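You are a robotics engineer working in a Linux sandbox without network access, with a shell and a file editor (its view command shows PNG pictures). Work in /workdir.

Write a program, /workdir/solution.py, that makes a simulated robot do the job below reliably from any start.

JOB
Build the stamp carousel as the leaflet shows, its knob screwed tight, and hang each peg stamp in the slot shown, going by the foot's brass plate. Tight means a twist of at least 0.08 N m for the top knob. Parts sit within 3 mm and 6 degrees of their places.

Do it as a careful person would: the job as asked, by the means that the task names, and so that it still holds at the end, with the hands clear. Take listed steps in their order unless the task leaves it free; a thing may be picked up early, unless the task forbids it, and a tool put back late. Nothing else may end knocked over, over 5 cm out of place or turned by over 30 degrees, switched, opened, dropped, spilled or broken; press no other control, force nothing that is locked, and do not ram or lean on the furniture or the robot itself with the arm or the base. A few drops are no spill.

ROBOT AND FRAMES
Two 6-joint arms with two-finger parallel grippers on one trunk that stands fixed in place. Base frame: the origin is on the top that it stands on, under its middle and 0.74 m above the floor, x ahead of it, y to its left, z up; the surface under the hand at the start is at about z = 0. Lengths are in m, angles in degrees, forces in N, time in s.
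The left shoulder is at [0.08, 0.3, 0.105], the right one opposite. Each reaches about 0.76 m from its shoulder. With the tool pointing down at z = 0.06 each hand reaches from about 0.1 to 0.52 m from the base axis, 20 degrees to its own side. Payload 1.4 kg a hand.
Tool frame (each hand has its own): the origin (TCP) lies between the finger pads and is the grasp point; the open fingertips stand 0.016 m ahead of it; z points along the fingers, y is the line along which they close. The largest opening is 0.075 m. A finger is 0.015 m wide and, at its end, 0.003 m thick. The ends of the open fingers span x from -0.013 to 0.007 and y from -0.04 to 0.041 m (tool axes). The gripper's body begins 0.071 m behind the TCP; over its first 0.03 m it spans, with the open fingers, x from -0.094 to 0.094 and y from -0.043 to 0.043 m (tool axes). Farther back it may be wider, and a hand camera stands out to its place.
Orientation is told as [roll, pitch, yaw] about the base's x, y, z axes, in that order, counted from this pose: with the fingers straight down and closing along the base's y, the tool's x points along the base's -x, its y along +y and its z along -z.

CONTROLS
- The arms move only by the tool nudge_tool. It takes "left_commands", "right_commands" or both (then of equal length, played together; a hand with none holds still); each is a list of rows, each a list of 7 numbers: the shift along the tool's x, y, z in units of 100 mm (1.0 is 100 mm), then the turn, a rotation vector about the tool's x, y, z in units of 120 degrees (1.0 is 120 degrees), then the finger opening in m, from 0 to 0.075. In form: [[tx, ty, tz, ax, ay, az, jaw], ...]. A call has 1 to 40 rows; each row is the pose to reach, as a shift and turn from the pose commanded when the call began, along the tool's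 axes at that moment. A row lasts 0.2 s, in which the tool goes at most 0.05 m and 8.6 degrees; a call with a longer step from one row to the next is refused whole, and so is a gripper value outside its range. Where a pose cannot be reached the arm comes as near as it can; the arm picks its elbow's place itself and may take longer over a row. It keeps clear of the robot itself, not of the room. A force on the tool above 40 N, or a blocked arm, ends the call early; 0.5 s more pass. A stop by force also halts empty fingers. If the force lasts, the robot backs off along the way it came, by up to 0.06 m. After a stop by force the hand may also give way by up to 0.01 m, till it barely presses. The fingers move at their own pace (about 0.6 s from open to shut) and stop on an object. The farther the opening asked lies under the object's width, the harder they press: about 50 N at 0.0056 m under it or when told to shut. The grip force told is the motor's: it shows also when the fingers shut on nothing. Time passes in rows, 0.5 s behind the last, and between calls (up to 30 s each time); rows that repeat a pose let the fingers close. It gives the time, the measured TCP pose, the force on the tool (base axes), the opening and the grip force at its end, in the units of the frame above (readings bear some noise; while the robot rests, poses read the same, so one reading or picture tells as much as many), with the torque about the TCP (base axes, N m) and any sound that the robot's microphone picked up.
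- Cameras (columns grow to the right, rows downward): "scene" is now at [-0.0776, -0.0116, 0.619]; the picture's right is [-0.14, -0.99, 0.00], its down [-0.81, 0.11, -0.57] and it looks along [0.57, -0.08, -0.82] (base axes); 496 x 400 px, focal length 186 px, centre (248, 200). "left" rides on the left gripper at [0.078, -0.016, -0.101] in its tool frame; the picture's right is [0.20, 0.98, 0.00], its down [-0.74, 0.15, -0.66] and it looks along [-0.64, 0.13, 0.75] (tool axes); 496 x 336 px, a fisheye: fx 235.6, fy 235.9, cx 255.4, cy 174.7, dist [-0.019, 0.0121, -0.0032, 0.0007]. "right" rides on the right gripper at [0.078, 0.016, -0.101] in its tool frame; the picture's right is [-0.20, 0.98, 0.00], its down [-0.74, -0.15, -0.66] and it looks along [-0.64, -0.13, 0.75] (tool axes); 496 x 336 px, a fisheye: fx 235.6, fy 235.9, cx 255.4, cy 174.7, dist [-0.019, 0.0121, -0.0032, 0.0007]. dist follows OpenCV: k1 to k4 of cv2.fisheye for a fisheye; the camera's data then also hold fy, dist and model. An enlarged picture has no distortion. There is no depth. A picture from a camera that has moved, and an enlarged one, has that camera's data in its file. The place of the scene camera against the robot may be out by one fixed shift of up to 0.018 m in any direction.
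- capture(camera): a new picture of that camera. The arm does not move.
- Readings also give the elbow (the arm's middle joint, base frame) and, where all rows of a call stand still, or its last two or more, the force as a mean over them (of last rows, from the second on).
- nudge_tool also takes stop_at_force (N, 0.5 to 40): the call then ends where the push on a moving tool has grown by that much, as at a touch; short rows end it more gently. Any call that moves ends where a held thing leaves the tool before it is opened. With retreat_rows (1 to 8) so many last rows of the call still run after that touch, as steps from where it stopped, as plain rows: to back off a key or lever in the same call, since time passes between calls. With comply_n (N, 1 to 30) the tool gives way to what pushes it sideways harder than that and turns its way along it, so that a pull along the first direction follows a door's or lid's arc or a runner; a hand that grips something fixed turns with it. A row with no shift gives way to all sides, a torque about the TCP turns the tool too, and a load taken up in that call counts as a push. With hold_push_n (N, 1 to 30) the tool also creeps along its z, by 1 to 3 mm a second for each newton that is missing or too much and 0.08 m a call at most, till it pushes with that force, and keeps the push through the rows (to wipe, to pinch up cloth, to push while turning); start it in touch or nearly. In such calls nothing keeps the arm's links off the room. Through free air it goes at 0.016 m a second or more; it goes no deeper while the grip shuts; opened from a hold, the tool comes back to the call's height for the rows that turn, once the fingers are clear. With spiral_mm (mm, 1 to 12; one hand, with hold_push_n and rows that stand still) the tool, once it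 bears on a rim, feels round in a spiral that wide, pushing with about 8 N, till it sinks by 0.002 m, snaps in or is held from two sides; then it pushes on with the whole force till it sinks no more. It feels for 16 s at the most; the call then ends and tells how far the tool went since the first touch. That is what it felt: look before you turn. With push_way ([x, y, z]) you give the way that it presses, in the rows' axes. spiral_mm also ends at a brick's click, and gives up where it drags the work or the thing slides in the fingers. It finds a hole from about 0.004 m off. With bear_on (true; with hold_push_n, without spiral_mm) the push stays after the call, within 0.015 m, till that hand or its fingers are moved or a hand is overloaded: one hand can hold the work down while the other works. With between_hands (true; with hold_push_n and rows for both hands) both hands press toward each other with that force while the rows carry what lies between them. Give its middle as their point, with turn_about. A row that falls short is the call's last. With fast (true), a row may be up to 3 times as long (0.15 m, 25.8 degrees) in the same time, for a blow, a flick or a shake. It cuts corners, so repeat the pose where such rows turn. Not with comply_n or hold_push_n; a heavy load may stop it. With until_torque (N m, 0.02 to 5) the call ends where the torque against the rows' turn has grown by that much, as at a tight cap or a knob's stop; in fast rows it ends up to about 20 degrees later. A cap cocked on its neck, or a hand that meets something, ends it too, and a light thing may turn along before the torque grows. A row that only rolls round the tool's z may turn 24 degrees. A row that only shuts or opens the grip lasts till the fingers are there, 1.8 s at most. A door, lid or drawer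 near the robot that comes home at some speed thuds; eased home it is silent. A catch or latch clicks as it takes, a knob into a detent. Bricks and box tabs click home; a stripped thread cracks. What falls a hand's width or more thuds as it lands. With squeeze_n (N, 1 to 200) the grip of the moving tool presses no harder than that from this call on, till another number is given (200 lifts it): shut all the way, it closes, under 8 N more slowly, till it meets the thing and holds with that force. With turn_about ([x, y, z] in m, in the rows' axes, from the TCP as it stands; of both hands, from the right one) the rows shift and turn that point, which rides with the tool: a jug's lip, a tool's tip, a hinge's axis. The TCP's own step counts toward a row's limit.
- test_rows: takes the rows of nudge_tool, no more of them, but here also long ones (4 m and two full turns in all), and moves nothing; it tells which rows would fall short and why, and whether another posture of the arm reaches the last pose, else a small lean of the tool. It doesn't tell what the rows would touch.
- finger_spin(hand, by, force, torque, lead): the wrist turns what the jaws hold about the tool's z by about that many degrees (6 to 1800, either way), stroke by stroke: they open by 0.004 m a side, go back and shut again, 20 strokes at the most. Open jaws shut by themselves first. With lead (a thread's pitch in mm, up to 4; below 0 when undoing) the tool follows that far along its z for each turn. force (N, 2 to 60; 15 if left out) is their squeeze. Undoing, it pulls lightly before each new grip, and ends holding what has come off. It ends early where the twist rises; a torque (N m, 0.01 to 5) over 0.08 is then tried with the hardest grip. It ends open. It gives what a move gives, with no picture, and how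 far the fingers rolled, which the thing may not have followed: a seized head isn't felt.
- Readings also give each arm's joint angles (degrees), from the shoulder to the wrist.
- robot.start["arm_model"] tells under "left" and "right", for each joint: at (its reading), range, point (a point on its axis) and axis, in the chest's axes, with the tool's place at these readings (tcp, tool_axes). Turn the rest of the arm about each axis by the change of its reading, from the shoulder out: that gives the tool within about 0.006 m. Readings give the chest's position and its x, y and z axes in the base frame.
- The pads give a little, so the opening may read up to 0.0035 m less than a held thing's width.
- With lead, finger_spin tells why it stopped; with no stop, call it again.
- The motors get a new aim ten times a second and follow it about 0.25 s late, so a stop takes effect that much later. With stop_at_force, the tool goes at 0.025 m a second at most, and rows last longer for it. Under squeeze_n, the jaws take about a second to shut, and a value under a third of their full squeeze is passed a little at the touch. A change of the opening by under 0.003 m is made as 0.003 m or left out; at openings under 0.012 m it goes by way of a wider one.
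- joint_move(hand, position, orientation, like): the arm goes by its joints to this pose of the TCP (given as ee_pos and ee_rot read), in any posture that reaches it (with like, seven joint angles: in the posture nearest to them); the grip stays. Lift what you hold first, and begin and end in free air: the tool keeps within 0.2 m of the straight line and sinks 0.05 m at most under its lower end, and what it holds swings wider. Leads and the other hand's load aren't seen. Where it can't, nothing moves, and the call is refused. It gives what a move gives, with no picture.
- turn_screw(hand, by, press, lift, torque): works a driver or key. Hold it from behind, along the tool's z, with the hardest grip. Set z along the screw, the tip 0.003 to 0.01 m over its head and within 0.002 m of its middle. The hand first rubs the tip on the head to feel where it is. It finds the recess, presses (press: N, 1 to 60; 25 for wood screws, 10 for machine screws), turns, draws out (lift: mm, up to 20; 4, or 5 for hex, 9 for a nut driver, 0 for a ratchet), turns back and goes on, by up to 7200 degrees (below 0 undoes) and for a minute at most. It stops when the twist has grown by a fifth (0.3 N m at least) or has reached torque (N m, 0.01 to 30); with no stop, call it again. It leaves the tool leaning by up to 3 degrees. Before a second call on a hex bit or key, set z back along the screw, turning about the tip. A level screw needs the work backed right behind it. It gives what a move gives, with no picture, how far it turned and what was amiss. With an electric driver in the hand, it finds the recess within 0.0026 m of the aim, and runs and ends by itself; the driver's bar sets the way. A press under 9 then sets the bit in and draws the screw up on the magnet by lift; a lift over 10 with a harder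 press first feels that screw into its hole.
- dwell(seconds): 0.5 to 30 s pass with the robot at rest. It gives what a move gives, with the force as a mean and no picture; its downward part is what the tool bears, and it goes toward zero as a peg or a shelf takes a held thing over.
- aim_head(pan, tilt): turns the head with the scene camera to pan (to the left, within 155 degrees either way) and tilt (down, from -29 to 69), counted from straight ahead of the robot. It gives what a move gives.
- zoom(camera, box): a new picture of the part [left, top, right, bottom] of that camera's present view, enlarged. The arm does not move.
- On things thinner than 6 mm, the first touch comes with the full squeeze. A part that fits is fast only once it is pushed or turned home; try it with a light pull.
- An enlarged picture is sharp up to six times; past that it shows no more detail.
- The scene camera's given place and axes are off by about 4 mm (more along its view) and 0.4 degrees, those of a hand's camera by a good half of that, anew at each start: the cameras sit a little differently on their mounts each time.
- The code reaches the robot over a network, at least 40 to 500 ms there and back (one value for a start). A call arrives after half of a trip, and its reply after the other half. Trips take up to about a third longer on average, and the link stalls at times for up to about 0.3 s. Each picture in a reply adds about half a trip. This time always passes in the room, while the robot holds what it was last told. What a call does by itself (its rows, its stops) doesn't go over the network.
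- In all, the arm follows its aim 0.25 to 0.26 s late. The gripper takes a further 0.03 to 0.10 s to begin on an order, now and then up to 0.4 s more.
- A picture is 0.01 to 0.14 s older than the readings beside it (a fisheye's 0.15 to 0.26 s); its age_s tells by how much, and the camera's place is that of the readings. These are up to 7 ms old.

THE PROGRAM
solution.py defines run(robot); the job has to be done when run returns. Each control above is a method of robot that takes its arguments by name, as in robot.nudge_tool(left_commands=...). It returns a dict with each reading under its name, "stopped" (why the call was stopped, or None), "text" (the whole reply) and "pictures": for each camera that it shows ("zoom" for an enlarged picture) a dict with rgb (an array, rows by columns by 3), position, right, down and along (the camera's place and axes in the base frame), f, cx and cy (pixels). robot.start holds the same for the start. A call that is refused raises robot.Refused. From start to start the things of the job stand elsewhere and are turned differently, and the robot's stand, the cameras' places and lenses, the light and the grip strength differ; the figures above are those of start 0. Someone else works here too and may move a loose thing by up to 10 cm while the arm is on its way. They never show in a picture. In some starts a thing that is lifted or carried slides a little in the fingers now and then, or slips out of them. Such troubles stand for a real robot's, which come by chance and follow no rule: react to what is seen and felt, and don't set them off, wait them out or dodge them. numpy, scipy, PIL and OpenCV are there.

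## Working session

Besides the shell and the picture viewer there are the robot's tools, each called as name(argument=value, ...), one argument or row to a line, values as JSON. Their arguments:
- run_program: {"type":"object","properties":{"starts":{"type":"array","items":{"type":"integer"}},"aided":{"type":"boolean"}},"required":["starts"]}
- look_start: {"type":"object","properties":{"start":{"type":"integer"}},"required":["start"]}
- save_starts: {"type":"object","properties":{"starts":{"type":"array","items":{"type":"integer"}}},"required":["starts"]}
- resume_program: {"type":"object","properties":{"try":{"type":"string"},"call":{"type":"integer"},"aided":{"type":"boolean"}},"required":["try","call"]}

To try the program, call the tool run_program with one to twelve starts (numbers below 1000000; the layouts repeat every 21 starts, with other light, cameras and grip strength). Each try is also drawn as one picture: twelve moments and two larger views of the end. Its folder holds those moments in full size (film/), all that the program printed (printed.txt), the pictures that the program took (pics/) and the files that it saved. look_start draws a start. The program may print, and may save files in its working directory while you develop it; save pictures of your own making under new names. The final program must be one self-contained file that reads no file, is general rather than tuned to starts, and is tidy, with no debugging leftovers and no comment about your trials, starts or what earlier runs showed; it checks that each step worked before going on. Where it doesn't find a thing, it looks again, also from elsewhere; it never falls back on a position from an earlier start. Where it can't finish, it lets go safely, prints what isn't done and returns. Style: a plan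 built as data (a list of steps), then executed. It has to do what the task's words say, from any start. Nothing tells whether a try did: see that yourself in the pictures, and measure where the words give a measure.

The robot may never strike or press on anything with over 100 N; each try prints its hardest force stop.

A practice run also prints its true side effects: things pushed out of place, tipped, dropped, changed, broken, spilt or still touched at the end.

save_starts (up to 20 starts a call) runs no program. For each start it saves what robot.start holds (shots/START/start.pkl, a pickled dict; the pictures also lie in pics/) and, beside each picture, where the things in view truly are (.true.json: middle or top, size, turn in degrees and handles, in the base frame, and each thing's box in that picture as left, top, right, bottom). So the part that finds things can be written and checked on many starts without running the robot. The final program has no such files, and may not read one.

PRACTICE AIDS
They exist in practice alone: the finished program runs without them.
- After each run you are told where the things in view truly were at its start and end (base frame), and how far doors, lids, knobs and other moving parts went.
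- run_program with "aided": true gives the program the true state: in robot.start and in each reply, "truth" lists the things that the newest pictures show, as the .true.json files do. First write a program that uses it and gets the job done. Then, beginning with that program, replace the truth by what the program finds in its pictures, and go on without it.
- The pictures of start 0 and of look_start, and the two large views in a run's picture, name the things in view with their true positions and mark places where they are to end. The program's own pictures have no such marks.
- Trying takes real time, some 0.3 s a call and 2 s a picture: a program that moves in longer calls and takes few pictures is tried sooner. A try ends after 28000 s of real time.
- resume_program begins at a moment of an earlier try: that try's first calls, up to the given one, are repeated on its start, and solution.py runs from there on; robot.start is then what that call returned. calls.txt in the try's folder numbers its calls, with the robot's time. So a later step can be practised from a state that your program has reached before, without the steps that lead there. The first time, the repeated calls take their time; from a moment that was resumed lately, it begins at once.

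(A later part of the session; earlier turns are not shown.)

```bash
cd /workdir && cat src/l_look.py src/k_moves.py
```

```text
# ---------------------------------------------------------------- looking

# Places from which the left hand's camera overlooks the table: x, y, z, yaw, tilt. The right hand's are mirrored.
LOOKOUTS = ((0.24, 0.22, 0.19, -45, 18), (0.39, 0.18, 0.19, -80, 29), (0.36, 0.09, 0.21, 10, 26), (0.23, 0.02, 0.19, -10, 22), (0.21, 0.12, 0.18, -85, 18))


class Looker(Mover):
    """Keeps track of where the parts are. `steady` holds those that were missed, but then found where they had been."""

    def __init__(self, world):
        super().__init__(world)
        self.steady = set()

    def seek(self, sighting, area=WORK_AREA):
        """Looks in a picture for the parts whose place is not known."""
        world, missing = self.world, self.world.unknown()
        if missing:
            Finder(world, sighting, area).find(missing)
        self.steady |= {part for part in missing if part.known and part.last_place is not None and norm(world.pose(part).p - part.last_place) < 4 * MM}

    def review(self, sighting):
        """Learns from a picture and seeks the loose parts that have left their places. Returns those."""
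        world = self.world
        seen = world.measure(sighting)
        built = [seen.get(part.name) for part in world.parts.values() if part.mounted or part is world.foot]
        seen['foot'] = any(built) or False not in built
        gone = [part for part in world.parts.values() if part.loose and seen.get(part.name) is False and part not in self.steady]
        for part in gone:
            world.lose(part)
        if gone:
            self.seek(sighting)
        return [part for part in gone if part not in self.steady]

    def look(self, arm):
        """A look round before the hand goes in among the parts."""
        moved = self.review(self.world.capture(arm.name))
        if moved:
            raise Trouble(' and '.join(part.name for part in moved) + ' not found in its place')

    def hover(self, arm, tool, opening):
        """Brings one open hand to a pose, with the other out of the way unless it holds something out, and looks round."""
        if not self.load(self.other(arm)):
            self.park(self.other(arm))
        self.travel(arm, tool, opening)
        self.look(arm)

    def peer(self, arm, part, point, width=0.085):
        """A close look at a point. Tells whether the part is where it is thought to be: True, False, or None for unclear."""
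        return self.world.measure(self.world.zoom(arm.name, point, width)).get(part.name)

    def lookouts(self):
        """Arms and poses from which their cameras overlook the table, and then the places under the large wheel's rim."""
        world = self.world
        for arm, (x, y, z, yaw, tilt) in product(self.arms, LOOKOUTS):
            pose = Pose([x, y * arm.side, z], tool_axes(yaw * arm.side * DEG, tilt * DEG))
            if Space(world).gaps(pose, hand_balls(arm, OPEN)).min() > 15 * MM and joint_margin(arm.joints_for(pose)) > DEG:
                yield arm, pose
        if world.parts['lwheel'].mounted and world.foot.known:
            yield from filter(None, (self.viewpoint(world.pose(world.foot).p + 0.075 * level(angle) + 0.013 * UP) for angle in SPINS[2::4]))

    def look_from(self, arm, pose):
        self.park(self.other(arm))
        self.travel(arm, pose, OPEN)
        return self.world.capture(arm.name)

    def get_ready(self):
        """Finds the parts, and learns where the cameras and hands truly are."""
        world = self.world
        world.call('aim_head', pan=0, tilt=55)
        self.park_both()
        world.capture('scene')
        self.seek(world.panorama())
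        for part in world.parts.values():
            if part.known:
                world.lay(part, world.pose(part), 2.5, 1.5)
        world.belief.reset('scene', SCENE_DOUBT, world.belief.x[world.belief.at['scene']])
        for arm, pose in self.lookouts():
            sighting = self.look_from(arm, pose)
            world.measure(sighting, ['rim 1', 'rim -1'])
            world.measure(sighting)
            self.seek(sighting)
        self.survey()
        if not world.foot.known:
            raise Trouble('the foot is not found')
        world.fence = fence_around([world.pose(part).p[:2] for part in world.parts.values() if part.known])

    def survey(self):
        """Looks over the table from the head, and from the hands as long as a part is missing."""
        self.park_both()
        sighting = self.world.panorama()
        self.review(sighting)
        self.seek(sighting)
        if not any(part.keyed for part in self.world.unknown()):
            self.world.clutter = Finder(self.world, sighting, WORK_AREA).clutter()
        for arm, pose in self.lookouts() if self.world.unknown() else ():
            if not self.load(arm):
                sighting = self.look_from(arm, pose)
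                self.world.measure(sighting)
                self.seek(sighting)
                if not self.world.unknown():
                    break
        self.park_both()

    def viewpoint(self, point, without=()):
        """An arm and a pose from which its camera has a close and free sight of a point near the table, or None."""
        space, options = Space(self.world, without), []
        for arm, yaw, back, tilt in product(self.arms, SPINS[::2], (0, 0.04, 0.08), (22, 44)):
            tool = Pose(point + 0.075 * UP - back * level(yaw), tool_axes(yaw, tilt * DEG))
            cost = unease(arm, [(space, tool, hand_balls(arm, OPEN))]) + 6 * space.screening(tool(arm.mount.p), point)
            options.append((cost + back / 0.02 + tilt / 10, arm, tool))
        cost, *view = min(options, key=lambda option: option[0])
        return view if cost < np.inf else None

    def examine(self, part):
        """Looks closely at a part on the table where its pose is open to doubt."""
        world, middle = self.world, self.world.pose(part)(part.middle * UP)
        view = self.viewpoint(middle, [part])
        if not view:
            raise Trouble(f'{part.name} is out of reach')
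        arm, tool = view
        self.hover(arm, tool, OPEN)
        if part.name == 'lwheel':
            return self.square_hole(arm, part)
        middle = world.pose(part)(part.middle * UP)
        sighting = world.zoom(arm.name, middle, 0.13)
        world.lose(part)
        self.seek(sighting, middle[:2, None] + vec(-0.045, 0.045))
        if not part.known:
            raise Trouble(f'{part.name} is not under the hand')

    def square_hole(self, arm, wheel):
        """Looks which way the wheel's square hole is turned; eight slots leave that open by 45 degrees."""
        world, top = self.world, DIM[wheel.name]['h'] * MM
        sighting = world.zoom(arm.name, world.pose(wheel)(top * UP), 0.05)
        world.measure(sighting)
        camera = world.camera(arm.name, sighting.view, world.belief.x)[0]
        ring = np.array([circle(radius * MM, top, 64) for radius in (4.7, 5.0, 5.3)])
        light = sample(sighting.image, sighting.view.project((camera.inverse() @ world.pose(wheel))(ring))).mean((0, 2))
        if light @ np.cos(4 * np.arange(64) * 2 * np.pi / 64) < 0:
            wheel.rest = wheel.rest @ Pose(R=rot_z(np.pi / 4))
# ---------------------------------------------------------------- moving

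SETTLED = np.repeat([1.5 * MM, 0.6 * DEG], 3)


def row(command, aim, jaw):
    twist = command.twist_to(aim)
    return [float(v) for v in (*(twist[:3] @ command.R / 0.1), *(twist[3:] @ command.R / (120 * DEG)), jaw)]


class Mover:
    """Moves the arms by their true poses."""

    def __init__(self, world):
        self.world, self.arms = world, list(world.arms.values())

    def load(self, arm):
        return next((part for part in self.world.parts.values() if part.held and part.parent is arm), None)

    def other(self, arm):
        return self.arms[arm is self.arms[0]]

    def bulk(self, arm, opening=0):
        """Balls for a hand as it is now, with its load, or opened farther."""
        part = self.load(arm)
        return hand_balls(arm, max(arm.opening, opening), part and (part, self.world.local(part)))

    def play(self, arm, aims, **options):
        """Plays aims, poses as the robot should come to read them, as rows. Returns why it was stopped, if it was."""
        before, commands = arm.reading, [aim.nudged(-arm.droop) for aim in aims]
        rows = [row(arm.command, command, arm.jaw) for command in commands]
        reply = self.world.call('nudge_tool', **{arm.name + '_commands': rows}, **options)
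        stopped = reply['stopped'] or ('the arm fell short of a pose' if 'out of reach' in reply['text'] else None)
        arm.command = arm.reading.nudged(-arm.droop) if stopped else commands[-1]
        gone = before.twist_to(arm.reading)
        self.world.belief.fade(arm.name + ' play', 0.95 * np.exp(-norm(gone[:3]) / 0.1 - norm(gone[3:]) / (30 * DEG)), PLAY)
        part = self.load(arm)
        if part and stopped:
            self.world.call('dwell', seconds=1.0)
        if part and arm.opening < arm.held_width - 5 * MM:
            self.world.lose(part)
            arm.way_back = [arm.pose.shifted(HOVER * UP)]
            raise Trouble(f'{part.name} has slipped out of the fingers')
        return stopped

    def aims_along(self, arm, legs, pace):
        """Aims that take the tool along legs (lists of true poses), pausing after each. `pace` is a row's length."""
        aims, q, lag, turn_pace = [arm.aim], arm.joints, arm.lag, 7.5 * DEG * min(1, pace / 0.012)
        for leg in legs:
            joints = [arm.joints_for(pose) for pose in leg]
            if min(joint_margin(angles) for angles in joints) < -0.5 * DEG:
                raise Trouble('a pose is out of reach')
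            if abs(joints[-1][0] - q[0]) > 0.04 * DEG:
                lag = -np.sign(joints[-1][0] - q[0]) * BACKLASH
            poses = aims[-1:] + [arm.chain(angles + vec(arm.lag - lag, 0, 0, 0, 0, 0))[0] for angles in joints]
            steps = [a.twist_to(b) for a, b in zip(poses, poses[1:])]
            total = np.r_[0, np.cumsum([max(norm(step[:3]) / pace, norm(step[3:]) / turn_pace, 1e-6) for step in steps])]
            for at in np.linspace(0, total[-1], int(np.ceil(total[-1])) + 1)[1:]:
                k = min(np.searchsorted(total, at), len(steps)) - 1
                aims.append(poses[k].nudged(steps[k] * (at - total[k]) / (total[k + 1] - total[k])))
            aims.append(aims[-1])
            q = joints[-1]
        return aims[1:] + aims[-1:]

    def follow(self, arm, legs, pace=0.03, free=False):
        """Takes the tool along legs and learns how far it rests from its command; in `free` air a large miss counts in full."""
        aims = self.aims_along(arm, legs, pace)
        for first in range(0, len(aims), 40):
            stopped = self.play(arm, aims[first:first + 40])
            if stopped:
                raise Trouble(stopped)
        miss = arm.aim.twist_to(arm.reading)
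        if norm(miss[:3]) > 12 * MM and arm.force > 12:
            arm.way_back = arm.way_back or [arm.pose.shifted(HOVER * UP)]
            raise Trouble('the hand has met something')
        arm.droop += 0.45 * miss.clip(-SETTLED, SETTLED) + free * (miss - miss.clip(-1.5 * SETTLED, 1.5 * SETTLED))

    def glide(self, arm, *goals, pace=0.012):
        """Straight moves from goal to goal. Returns how far the tool stays behind the last."""
        stops = [arm.pose, *goals]
        way = unit(stops[-1].p - stops[-2].p)
        self.follow(arm, [line(a, b) for a, b in zip(stops, stops[1:])], pace)
        return way @ (goals[-1].p - arm.pose.p)

    def settle(self, arm, goal, within, axes=np.eye(3)):
        """Corrects the tool till it is within these distances of the goal along these axes."""
        for _ in range(3):
            miss = arm.pose.twist_to(goal)
            if np.all(np.abs(miss[:3] @ axes) < within) and norm(miss[3:]) < 1.2 * DEG:
                break
            self.glide(arm, goal, pace=0.006)

    def set_jaw(self, arm, opening, **options):
        arm.jaw = opening
        self.play(arm, [arm.aim] * 3, **options)

    def way_to(self, arm, goal, opening=0):
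        """The legs of a way to a pose that is clear of all things, or None."""
        balls, other, detour = self.bulk(arm, opening), self.other(arm), self.parking(arm)
        space = Space(self.world, balls=placed(self.bulk(other), other.pose))
        legs = route(space, arm, arm.pose, goal, balls)
        if legs is None:
            halves = [route(space, arm, start, end, balls) for start, end in ((arm.pose, detour), (detour, goal))]
            legs = None if None in halves else halves[0] + halves[1]
        return legs

    def travel(self, arm, goal, opening=0):
        arm.target, legs = goal, self.way_to(arm, goal, opening)
        if legs is None:
            raise Trouble('there is no clear way')
        arm.jaw, arm.way_back = opening or arm.jaw, []
        if legs:
            self.follow(arm, legs, free=True)

    def back_out(self, arm):
        """Leaves a tight place by the way that was noted for it, first letting go of what is not to be carried."""
        if arm.jaw == 0 and not self.load(arm):
            self.set_jaw(arm, min(arm.opening + 0.01, OPEN))
        way, arm.way_back = arm.way_back, []
        joints = [raised(arm, pose.shifted(-1 * MM * UP), pose.p[2]) for pose in way]
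        way = [arm.pose_at(q) for q in joints if q is not None]
        if way:
            self.glide(arm, *way, pace=0.008)

    def parking(self, arm):
        """Where a hand waits: out at its side, but with a load well over the table."""
        place = vec(0.28, 0.23, 0.2) if self.load(arm) else vec(0.22, 0.36, 0.25)
        return Pose(place * [1, arm.side, 1], tool_axes(10 * DEG * arm.side, 35 * DEG))

    def parked(self, arm):
        return norm(arm.pose.p - self.parking(arm).p) < 0.02

    def park(self, arm):
        """Takes a hand to where it waits. The other one goes first if it is in the way."""
        if not self.parked(arm):
            if self.way_to(arm, self.parking(arm)) is None:
                self.travel(self.other(arm), self.parking(self.other(arm)))
            self.travel(arm, self.parking(arm))

    def park_both(self):
        for arm in sorted(self.arms, key=lambda arm: (len(arm.mishaps), abs(arm.pose.p[1]))):
            self.park(arm)
```

```bash
cd /workdir && cat src/j_grips.py
```

```text
# ---------------------------------------------------------------- choosing how to hold a part

FINGER_END, PAD, HOVER, STROKE = vec(2, 0, 16) * MM, vec(1, 0, 11) * MM, 40 * MM, 100 * DEG
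SPINS, PUSH, STAND_OFF = np.arange(36) * 10 * DEG, 42 * MM, 14 * MM
# For each kind of part: its width where it is held, and how far above its underside the fingers end.
HOLD = dict(collar=(26, 1.0), sleeve=(20.6, 23), lwheel=(23.6, 6), swheel=(23.6, 6), knob=(26.2, 9), lstamp=(19.8, 35.5), sstamp=(17.2, 30))
# For a part that lies on its side: its width and the distance from its underside at the places where it can be held.
HOLD_ACROSS = dict(collar=[(26, 1)], sleeve=[(20.6, 7), (20.6, 28)], knob=[(25.8, 7), (25.8, 15)],
                   lstamp=[(27.8, 7), (19.8, 41)], sstamp=[(20, 5), (17.2, 35)])


class Grip:
    """One arm's way to hold a part; `on_part` is the tool's pose in the part's frame."""

    def __init__(self, arm, part, on_part, width):
        self.arm, self.part, self.on_part = arm, part, on_part
        self.height, self.pivot, self.tilt = on_part(FINGER_END)[2], on_part(PAD)[2], angle_between(on_part.axis, -UP)
        self.width, self.wide, self.ajar = width, width + 0.015, width + 0.009
        self.from_above, self.by_ends = self.tilt < 46 * DEG, abs(on_part.R[2, 1]) > 0.7
        self.hover = max(HOVER, FLIGHT_FLOOR - (self.height if self.from_above else 0.005))

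    def tool(self, pose, spin):
        """The tool's pose for the part at `pose`, turned by `spin` about the part's axis."""
        return pose @ Pose(R=rot_z(spin)) @ self.on_part

    def spin_on(self, pose):
        """The spin that the hand now has on the part at `pose`."""
        return rotvec(self.tool(pose, 0).R.T @ self.arm.pose.R) @ self.on_part.R[2]

    def arc(self, pose, first, last):
        """Tool poses from one spin to another, the short way round."""
        return [self.tool(pose, first + wrap(last - first) * share) for share in np.linspace(0, 1, 21)[1:]]


def grip_from_above(arm, part, tilt):
    width, height = vec(*HOLD[part.kind]) * MM
    height += max(5 * MM * np.sin(tilt), -9 * MM * np.sin(tilt))
    return Grip(arm, part, Pose(height * UP, tool_axes(0, tilt)) @ Pose(-FINGER_END), width)


def grips_on_table(arm, part, pose, tilts):
    """The grips on a part as it stands or lies. A lying one can be held across or by its two ends."""
    if abs(pose.axis[2]) > 0.5:
        grips = [grip_from_above(arm, part, tilt * DEG) for tilt in tilts]
        return grips if upright(pose) else [Grip(arm, part, on_its_head(part) @ grip.on_part, grip.width) for grip in grips]
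    holds = [(width * MM, along * MM, 0) for width, along in HOLD_ACROSS[part.kind]] + [(2 * part.middle, part.middle, np.pi / 2)]
    return [Grip(arm, part, pose.inverse() @ Pose(pose(along * UP), tool_axes(yaw + way, tilt * DEG)) @ Pose(-PAD), width)
            for width, along, way in holds for yaw in azimuth(pose.axis) + vec(0, np.pi) for tilt in (-24, -15, -4, 8, 20, 32, 42)]


def spins_on_table(pose):
    return SPINS if abs(pose.axis[2]) > 0.5 else SPINS[:1]


def unease(arm, checks):
    """The cost of a move [(space, tool pose, balls)]: nearness to things, limits, and poses that went wrong."""
    margin, strain, reach, gaps, palm = np.pi, 0.0, 0.0, {}, PALM_BALLS[arm.side]
    for _, pose, _ in checks:
        q = arm.joints_for(pose)
        margin = min(margin, joint_margin(q))
        if margin < 2.5 * DEG or spare_reach(q) < 12 * MM or (pose(palm[:, :3])[:, 2] - palm[:, 3]).min() < 10 * MM:
            return np.inf
        stretch = max(0, 0.06 - spare_reach(q))
        strain = max(strain, ((q[4] - np.pi / 2) / (50 * DEG)) ** 2 + (q[5] / (100 * DEG)) ** 2 + (stretch / 0.015) ** 2)
    for space, pose, balls in checks:
        gaps[space] = np.minimum(gaps.get(space, 1.0), space.room(arm, pose, balls)[1:])
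        if gaps[space].min() < 0.8 * MM:
            return np.inf
        reach = max(reach, space.outreach(pose, balls))
    crowding = sum(np.sum((np.maximum(0, 12 - gap / MM) / 3.5) ** 2) for gap in gaps.values())
    repeats = sum(5 * np.exp(-(norm(twist[3:]) / (25 * DEG)) ** 2 - (norm(twist[:2]) / 0.05) ** 2) for twist in map(pose.twist_to, arm.mishaps))
    return crowding + repeats + (max(0, 12 - margin / DEG) / 4) ** 2 + (max(0, reach / MM - 15) / 10) ** 2 + 0.5 * strain


class Pick:
    """A way to take a part: the grip, its spin about the part, and a sideways shift before the lift.

    `cost` is that of the whole move, `crowding` that of the taking alone.
    """

    def __init__(self, cost, crowding, grip, spin, way_out):
        self.cost, self.crowding, self.grip, self.spin, self.way_out = cost, crowding, grip, spin, way_out


def way_out(world, part, space):
    """A sideways shift after which the part can be lifted straight up."""
    pose, skin = world.pose(part), skin_points(part)
    away = unit((pose.p - world.pose(world.foot).p) * [1, 1, 0])
    shifts = [0 * UP] + [length * rot_z(angle * DEG) @ away for length in (0.008, 0.016, 0.028) for angle in (0, 40, -40)]
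    room = [min(space.gaps(pose.shifted(shift + up * UP), skin)[1:].min() for up in (0.003, 0.02, HOVER, 0.06)) for shift in shifts]
    return shifts[int(np.argmax(np.minimum(room, 0.005)))]


def choose_pick(world, part, seat, arms):
    """The easiest way to take the part from the table so that it can go to its seat, or None."""
    space, pose, best = Space(world, [part]), world.pose(part), Pick(1e3, 0, None, 0, 0 * UP)
    out, spins = way_out(world, part, space), spins_on_table(pose)
    for arm in arms:
        for grip in grips_on_table(arm, part, pose, seat.tilts):
            spread, shut = hand_balls(arm, grip.wide), hand_balls(arm, grip.width)
            tools = [grip.tool(pose, spin) for spin in spins]
            picks = np.array([unease(arm, [(space, tool.shifted(up * UP), spread) for up in (0, 0.012, 0.025, grip.hover)]
                                     + [(space, tool.shifted(out + up * UP), shut) for up in ((0.003, HOVER) if out.any() else ())])
                              for tool in tools])
            price = seat.price(grip) if picks.min() < best.cost else np.inf
            if picks.min() + price < best.cost:
                screening = vec(*(space.screening(tool(arm.mount.p) + 0.016 * UP, pose(grip.pivot * UP)) for tool in tools))
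                costs = (picks + 2 * screening)[:, None] + [seat.cost(grip, spin) for spin in seat.spins] + price
                if part.keyed:
                    costs[np.abs(wrap(spins[:, None] - seat.spins, np.pi / 2)) > DEG] = np.inf
                if costs.min() < best.cost:
                    k = costs.min(1).argmin()
                    best = Pick(costs.min(), picks[k], grip, spins[k], out)
    return best if best.grip else None


def choose_turn(seat, grips):
    """The easiest of these grips and its turn at the seat, or None."""
    options = [(seat.price(grip) + seat.cost(grip, turn), grip, turn) for grip in grips for turn in seat.spins[::9 if grip.part.keyed else 1]]
    cost, grip, turn = min(options, key=lambda option: option[0])
    return (grip, turn) if cost < np.inf else None


class Seat:
    """A place for a part: `home` on its `parent`. It tells what a grip costs there, at each of its `spins`."""
    spins, best_tilt = SPINS, 22

    def blockers(self):
        return []

    def price(self, grip):
        """The hand's camera sees best from low down, with the fingers leaning away from it."""
        return ((grip.tilt / DEG - self.best_tilt) / 14) ** 2 + 4 * (grip.on_part.R[2, 0] > 0)


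class SpindleSeat(Seat):
    """A place on the spindle, at a height above the table."""
    tilts, best_tilt = (28, 34, 22, 38, 16), 26

    def __init__(self, world, part, height):
        self.parent, self.height, self.home = world.foot, height, Pose(height * UP)
        self.space, self.foot = Space(world, [part]), world.pose(world.foot)
        self.over = self.foot.shifted((SPINDLE_TOP + 0.016) * UP)

    def lowest(self, grip):
        """How far down the hand can take the part before the spindle's top meets the gripper."""
        return max(self.height + 1 * MM, SPINDLE_TOP + 7 * MM - grip.height - 78 * MM / np.cos(min(grip.tilt, 45 * DEG)))

    def price(self, grip):
        return super().price(grip) + ((self.lowest(grip) - self.height) / 0.025) ** 2

    def cost(self, grip, spin):
        balls = hand_balls(grip.arm, grip.ajar)
        return unease(grip.arm, [(self.space, grip.tool(pose, spin), balls) for pose in (self.foot.shifted(self.lowest(grip) * UP), self.over)])


class StudSeat(SpindleSeat):
    """The threaded stud on the spindle's top. A spin is that at which a stroke of the knob begins."""
    tilts = (26, 30, 34, 22)

    def cost(self, grip, spin):
        balls, seated = hand_balls(grip.arm, grip.wide), self.foot @ self.home
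        way = [(seated, spin - STROKE), (seated, spin - STROKE / 2), (seated, spin), (self.over, spin)]
        return unease(grip.arm, [(self.space, grip.tool(*place), balls) for place in way])


class SlotSeat(Seat):
    """A wheel's slot. Its frame is that of a stamp hanging there, with x pointing out of the slot."""
    tilts = (22, 30, 14, 6, 36, -4, -14, -24)

    def __init__(self, world, part, wheel, number):
        slots, first, radius = SLOTS[wheel]
        size, angle = DIM[part.kind], first + number * 2 * np.pi / slots
        self.parent, self.neck = world.parts[wheel], size['z3'] * MM
        self.home = Pose(radius * level(angle) + (DIM[wheel]['t'] * MM - self.neck) * UP, rot_z(angle))
        self.rim = DIM[wheel]['R'] * MM - radius
        self.entry = self.rim + (size['R'] + 4) * MM
        self.wheel, self.skin, self.space = world.pose(self.parent), skin_points(part), Space(world, [part])
        self.axes, self.over = self.wheel.R @ self.home.R, self.wheel @ self.at(0, HOVER)

    def at(self, out, up):
        return self.home @ Pose([out, 0, up])

    def blockers(self):
        """The loose parts that stand in the stamp's way into the slot."""
        return self.space.neighbours([self.wheel @ self.at(self.entry * share, 5 * MM) for share in (0, 0.5, 1)], self.skin, 4 * MM)

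    def cost(self, grip, spin):
        """Beside the ease of the move, the camera should look along the slot, and not through the spindle."""
        shut, ajar = hand_balls(grip.arm, grip.width), hand_balls(grip.arm, grip.ajar)
        way = [(0, 0.0025, ajar), (0, 0.015, ajar), (0, HOVER, ajar), (self.entry / 2, 0.005, shut), (self.entry, 0.005, shut), (self.entry, HOVER, shut)]
        tool = grip.tool(Pose(), spin)
        eye = tool(grip.arm.mount.p)
        view = 3 * tool.R[0, 1] ** 2 + 4 * (eye[0] < 0) * np.exp(-(eye[1] / eye[0] * norm(self.home.p[:2]) / 0.014) ** 2)
        return view + unease(grip.arm, [(self.space, grip.tool(self.wheel @ self.at(out, up), spin), balls) for out, up, balls in way])


class TableSeat(Seat):
    """A free place on the table."""
    tilts = (22, 30, 14, 6, 36, -4, -14, -24)

    def __init__(self, space, home):
        self.parent, self.space, self.home, self.spins = None, space, home, spins_on_table(home)

    def price(self, grip):
        return super().price(grip) if upright(self.home) else 4.0 * grip.by_ends

    def cost(self, grip, spin):
        balls = hand_balls(grip.arm, grip.wide)
        return unease(grip.arm, [(self.space, grip.tool(self.home.shifted(up * UP), spin), balls) for up in (0, 0.02, grip.hover)])


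class OtherHand(Seat):
    """The other hand, which takes a toppled part by its upper end on the way to a `seat`."""
    spins, tilts = SPINS[:1], (22, 30, 14)

    def __init__(self, world, part, seat):
        self.world, self.part, self.space = world, part, Space(world, [part])
        grips = [grip_from_above(arm, part, tilt * DEG) for arm in world.arms.values() for tilt in seat.tilts[:3]]
        self.takers = [(min([seat.cost(grip, spin) for spin in seat.spins] + [30]) + seat.price(grip), grip) for grip in grips]

    def meetings(self, held):
        """The ways (cost, grip, spin) in which the other hand gets past the one that has the part."""
        giver = placed(np.vstack([hand_balls(held.arm, opening) for opening in (held.width, held.ajar)]), held.on_part)
        for cost, grip in self.takers:
            balls = np.vstack([hand_balls(grip.arm, opening) for opening in (grip.width, grip.wide)])
            for spin in SPINS[::3] if grip.arm is not held.arm else ():
                gap = np.inf
                for back in (0, 0.015, HOVER):
                    if gap > 5 * MM:
                        taker = placed(balls, grip.tool(Pose(back * UP), spin))
                        gap = min(gap, (cdist(taker[:, :3], giver[:, :3]) - taker[:, 3:] - giver[:, 3]).min())
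                if gap > 5 * MM:
                    yield cost + (max(0, 18 - gap / MM) / 3) ** 2, grip, spin

    def price(self, grip):
        return min((meeting[0] for meeting in self.meetings(grip)), default=np.inf)

    def cost(self, grip, spin):
        return 0.0

    def choose(self, held):
        """Tries places in the air at random. Gives the part's pose, and the other hand's grip and spin, or None."""
        meetings, giver, best, least = sorted(self.meetings(held), key=lambda meeting: meeting[0])[:30], held.arm, None, np.inf
        foot, chance = self.world.pose(self.world.foot).p, np.random.default_rng(0)
        for k in range(12000 * bool(meetings)):
            cost, grip, spin = meetings[k % len(meetings)]
            point = chance.uniform((0.16, -0.16, 0.12), (0.38, 0.16, 0.27))
            yaw, tilt, roll = chance.uniform((-70, 10, -100), (70, 110, 100)) * DEG
            taker = Pose(point, tool_axes(azimuth(point - grip.arm.shoulder) + yaw, tilt) @ rot_z(roll))
            pose = taker @ grip.tool(Pose(), spin).inverse()
            tool = held.tool(pose, 0)
            cost += (point[2] / 0.12) ** 2 + 4 * np.exp(-(norm((point - foot)[:2]) / 0.11) ** 2)
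            apart = giver.side * (tool(-0.2 * UP) - taker(-0.2 * UP))[1]
            if cost < least and apart > 0.12 and joint_margin(giver.solve(tool)) > 8 * DEG and joint_margin(grip.arm.solve(taker)) > 8 * DEG:
                for hand, poses in ((held, [tool]), (grip, [taker, taker.shifted(HOVER * pose.axis)])):
                    balls = hand_balls(hand.arm, hand.wide) + [0, 0, 0, 0.012]
                    cost += unease(hand.arm, [(self.space, place, balls) for place in poses])
                    cost += 20 * (min(self.space.gaps(place, balls)[0] for place in poses) < 0.025)
                if cost < least:
                    best, least = (pose, grip, spin), cost
        return best


def choose_push(world, part):
    """The easiest way to slide the carousel off a part by a tooth of its large wheel: arm, tool pose at the rim, direction. Or None."""
    wheel, built = world.parts['lwheel'], [world.foot] + [other for other in world.parts.values() if other.mounted]
    hub, skin = world.pose(wheel), np.vstack([placed(skin_points(other), world.pose(other)) for other in built])
    before, touching, after = Space(world), Space(world, [wheel]), Space(world, built + [part])
    options, toward = [], unit((world.pose(part)(part.middle * UP) - hub.p) * [1, 1, 0])
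    for way in (level(azimuth(hub.R[:, 0]) + k * np.pi / 4) for k in range(8)):
        if way @ toward < -0.3 and after.gaps(Pose(PUSH * way), skin)[1:].min() > 5 * MM:
            for arm, yaw, tilt in product(world.arms.values(), SPINS, (-10, 5, 20)):
                tool = Pose(hub.p - (DIM['lwheel']['R'] + 4) * MM * way - 6 * MM * UP, tool_axes(yaw, tilt * DEG)) @ Pose(-FINGER_END)
                stops = (before, HOVER * UP - STAND_OFF * way), (before, -STAND_OFF * way), (touching, 0), (after, PUSH * way)
                cost = unease(arm, [(space, tool.shifted(shift), hand_balls(arm, 0)) for space, shift in stops])
                options.append((cost + 20 * way @ toward, arm, tool, way))
    cost, *push = min(options, key=lambda option: option[0], default=[np.inf])
    return push if cost < np.inf else None


def spare_places(world, part, arm, count=3):
    """Roomy places on the table, away from the carousel and within easy reach of the arm, the best first."""
    space, foot = Space(world, [part]), world.pose(world.foot).p
    places = table_grid(((0.14, 0.49), (-0.28, 0.29)), 0.01).reshape(-1, 3)
    room = (np.linalg.norm(places[:, None, :2] - space.rows[:, :2], axis=2) - space.rows[:, 6]).min(1)
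    room = np.minimum(room, np.linalg.norm(places - foot, axis=1) - 0.135) - cylinders_of(part)[:, 1].max()
    stretch = np.abs(np.linalg.norm((places - arm.shoulder)[:, :2], axis=1) - 0.3)
    score = np.where(room > 0.012, np.minimum(room, 0.055) - 0.5 * np.maximum(stretch - 0.06, 0), -np.inf)
    for _ in range(count):
        if score.max() > -np.inf:
            best = places[score.argmax()]
            score[np.linalg.norm(places - best, axis=1) < 0.05] = -np.inf
            yield best
```

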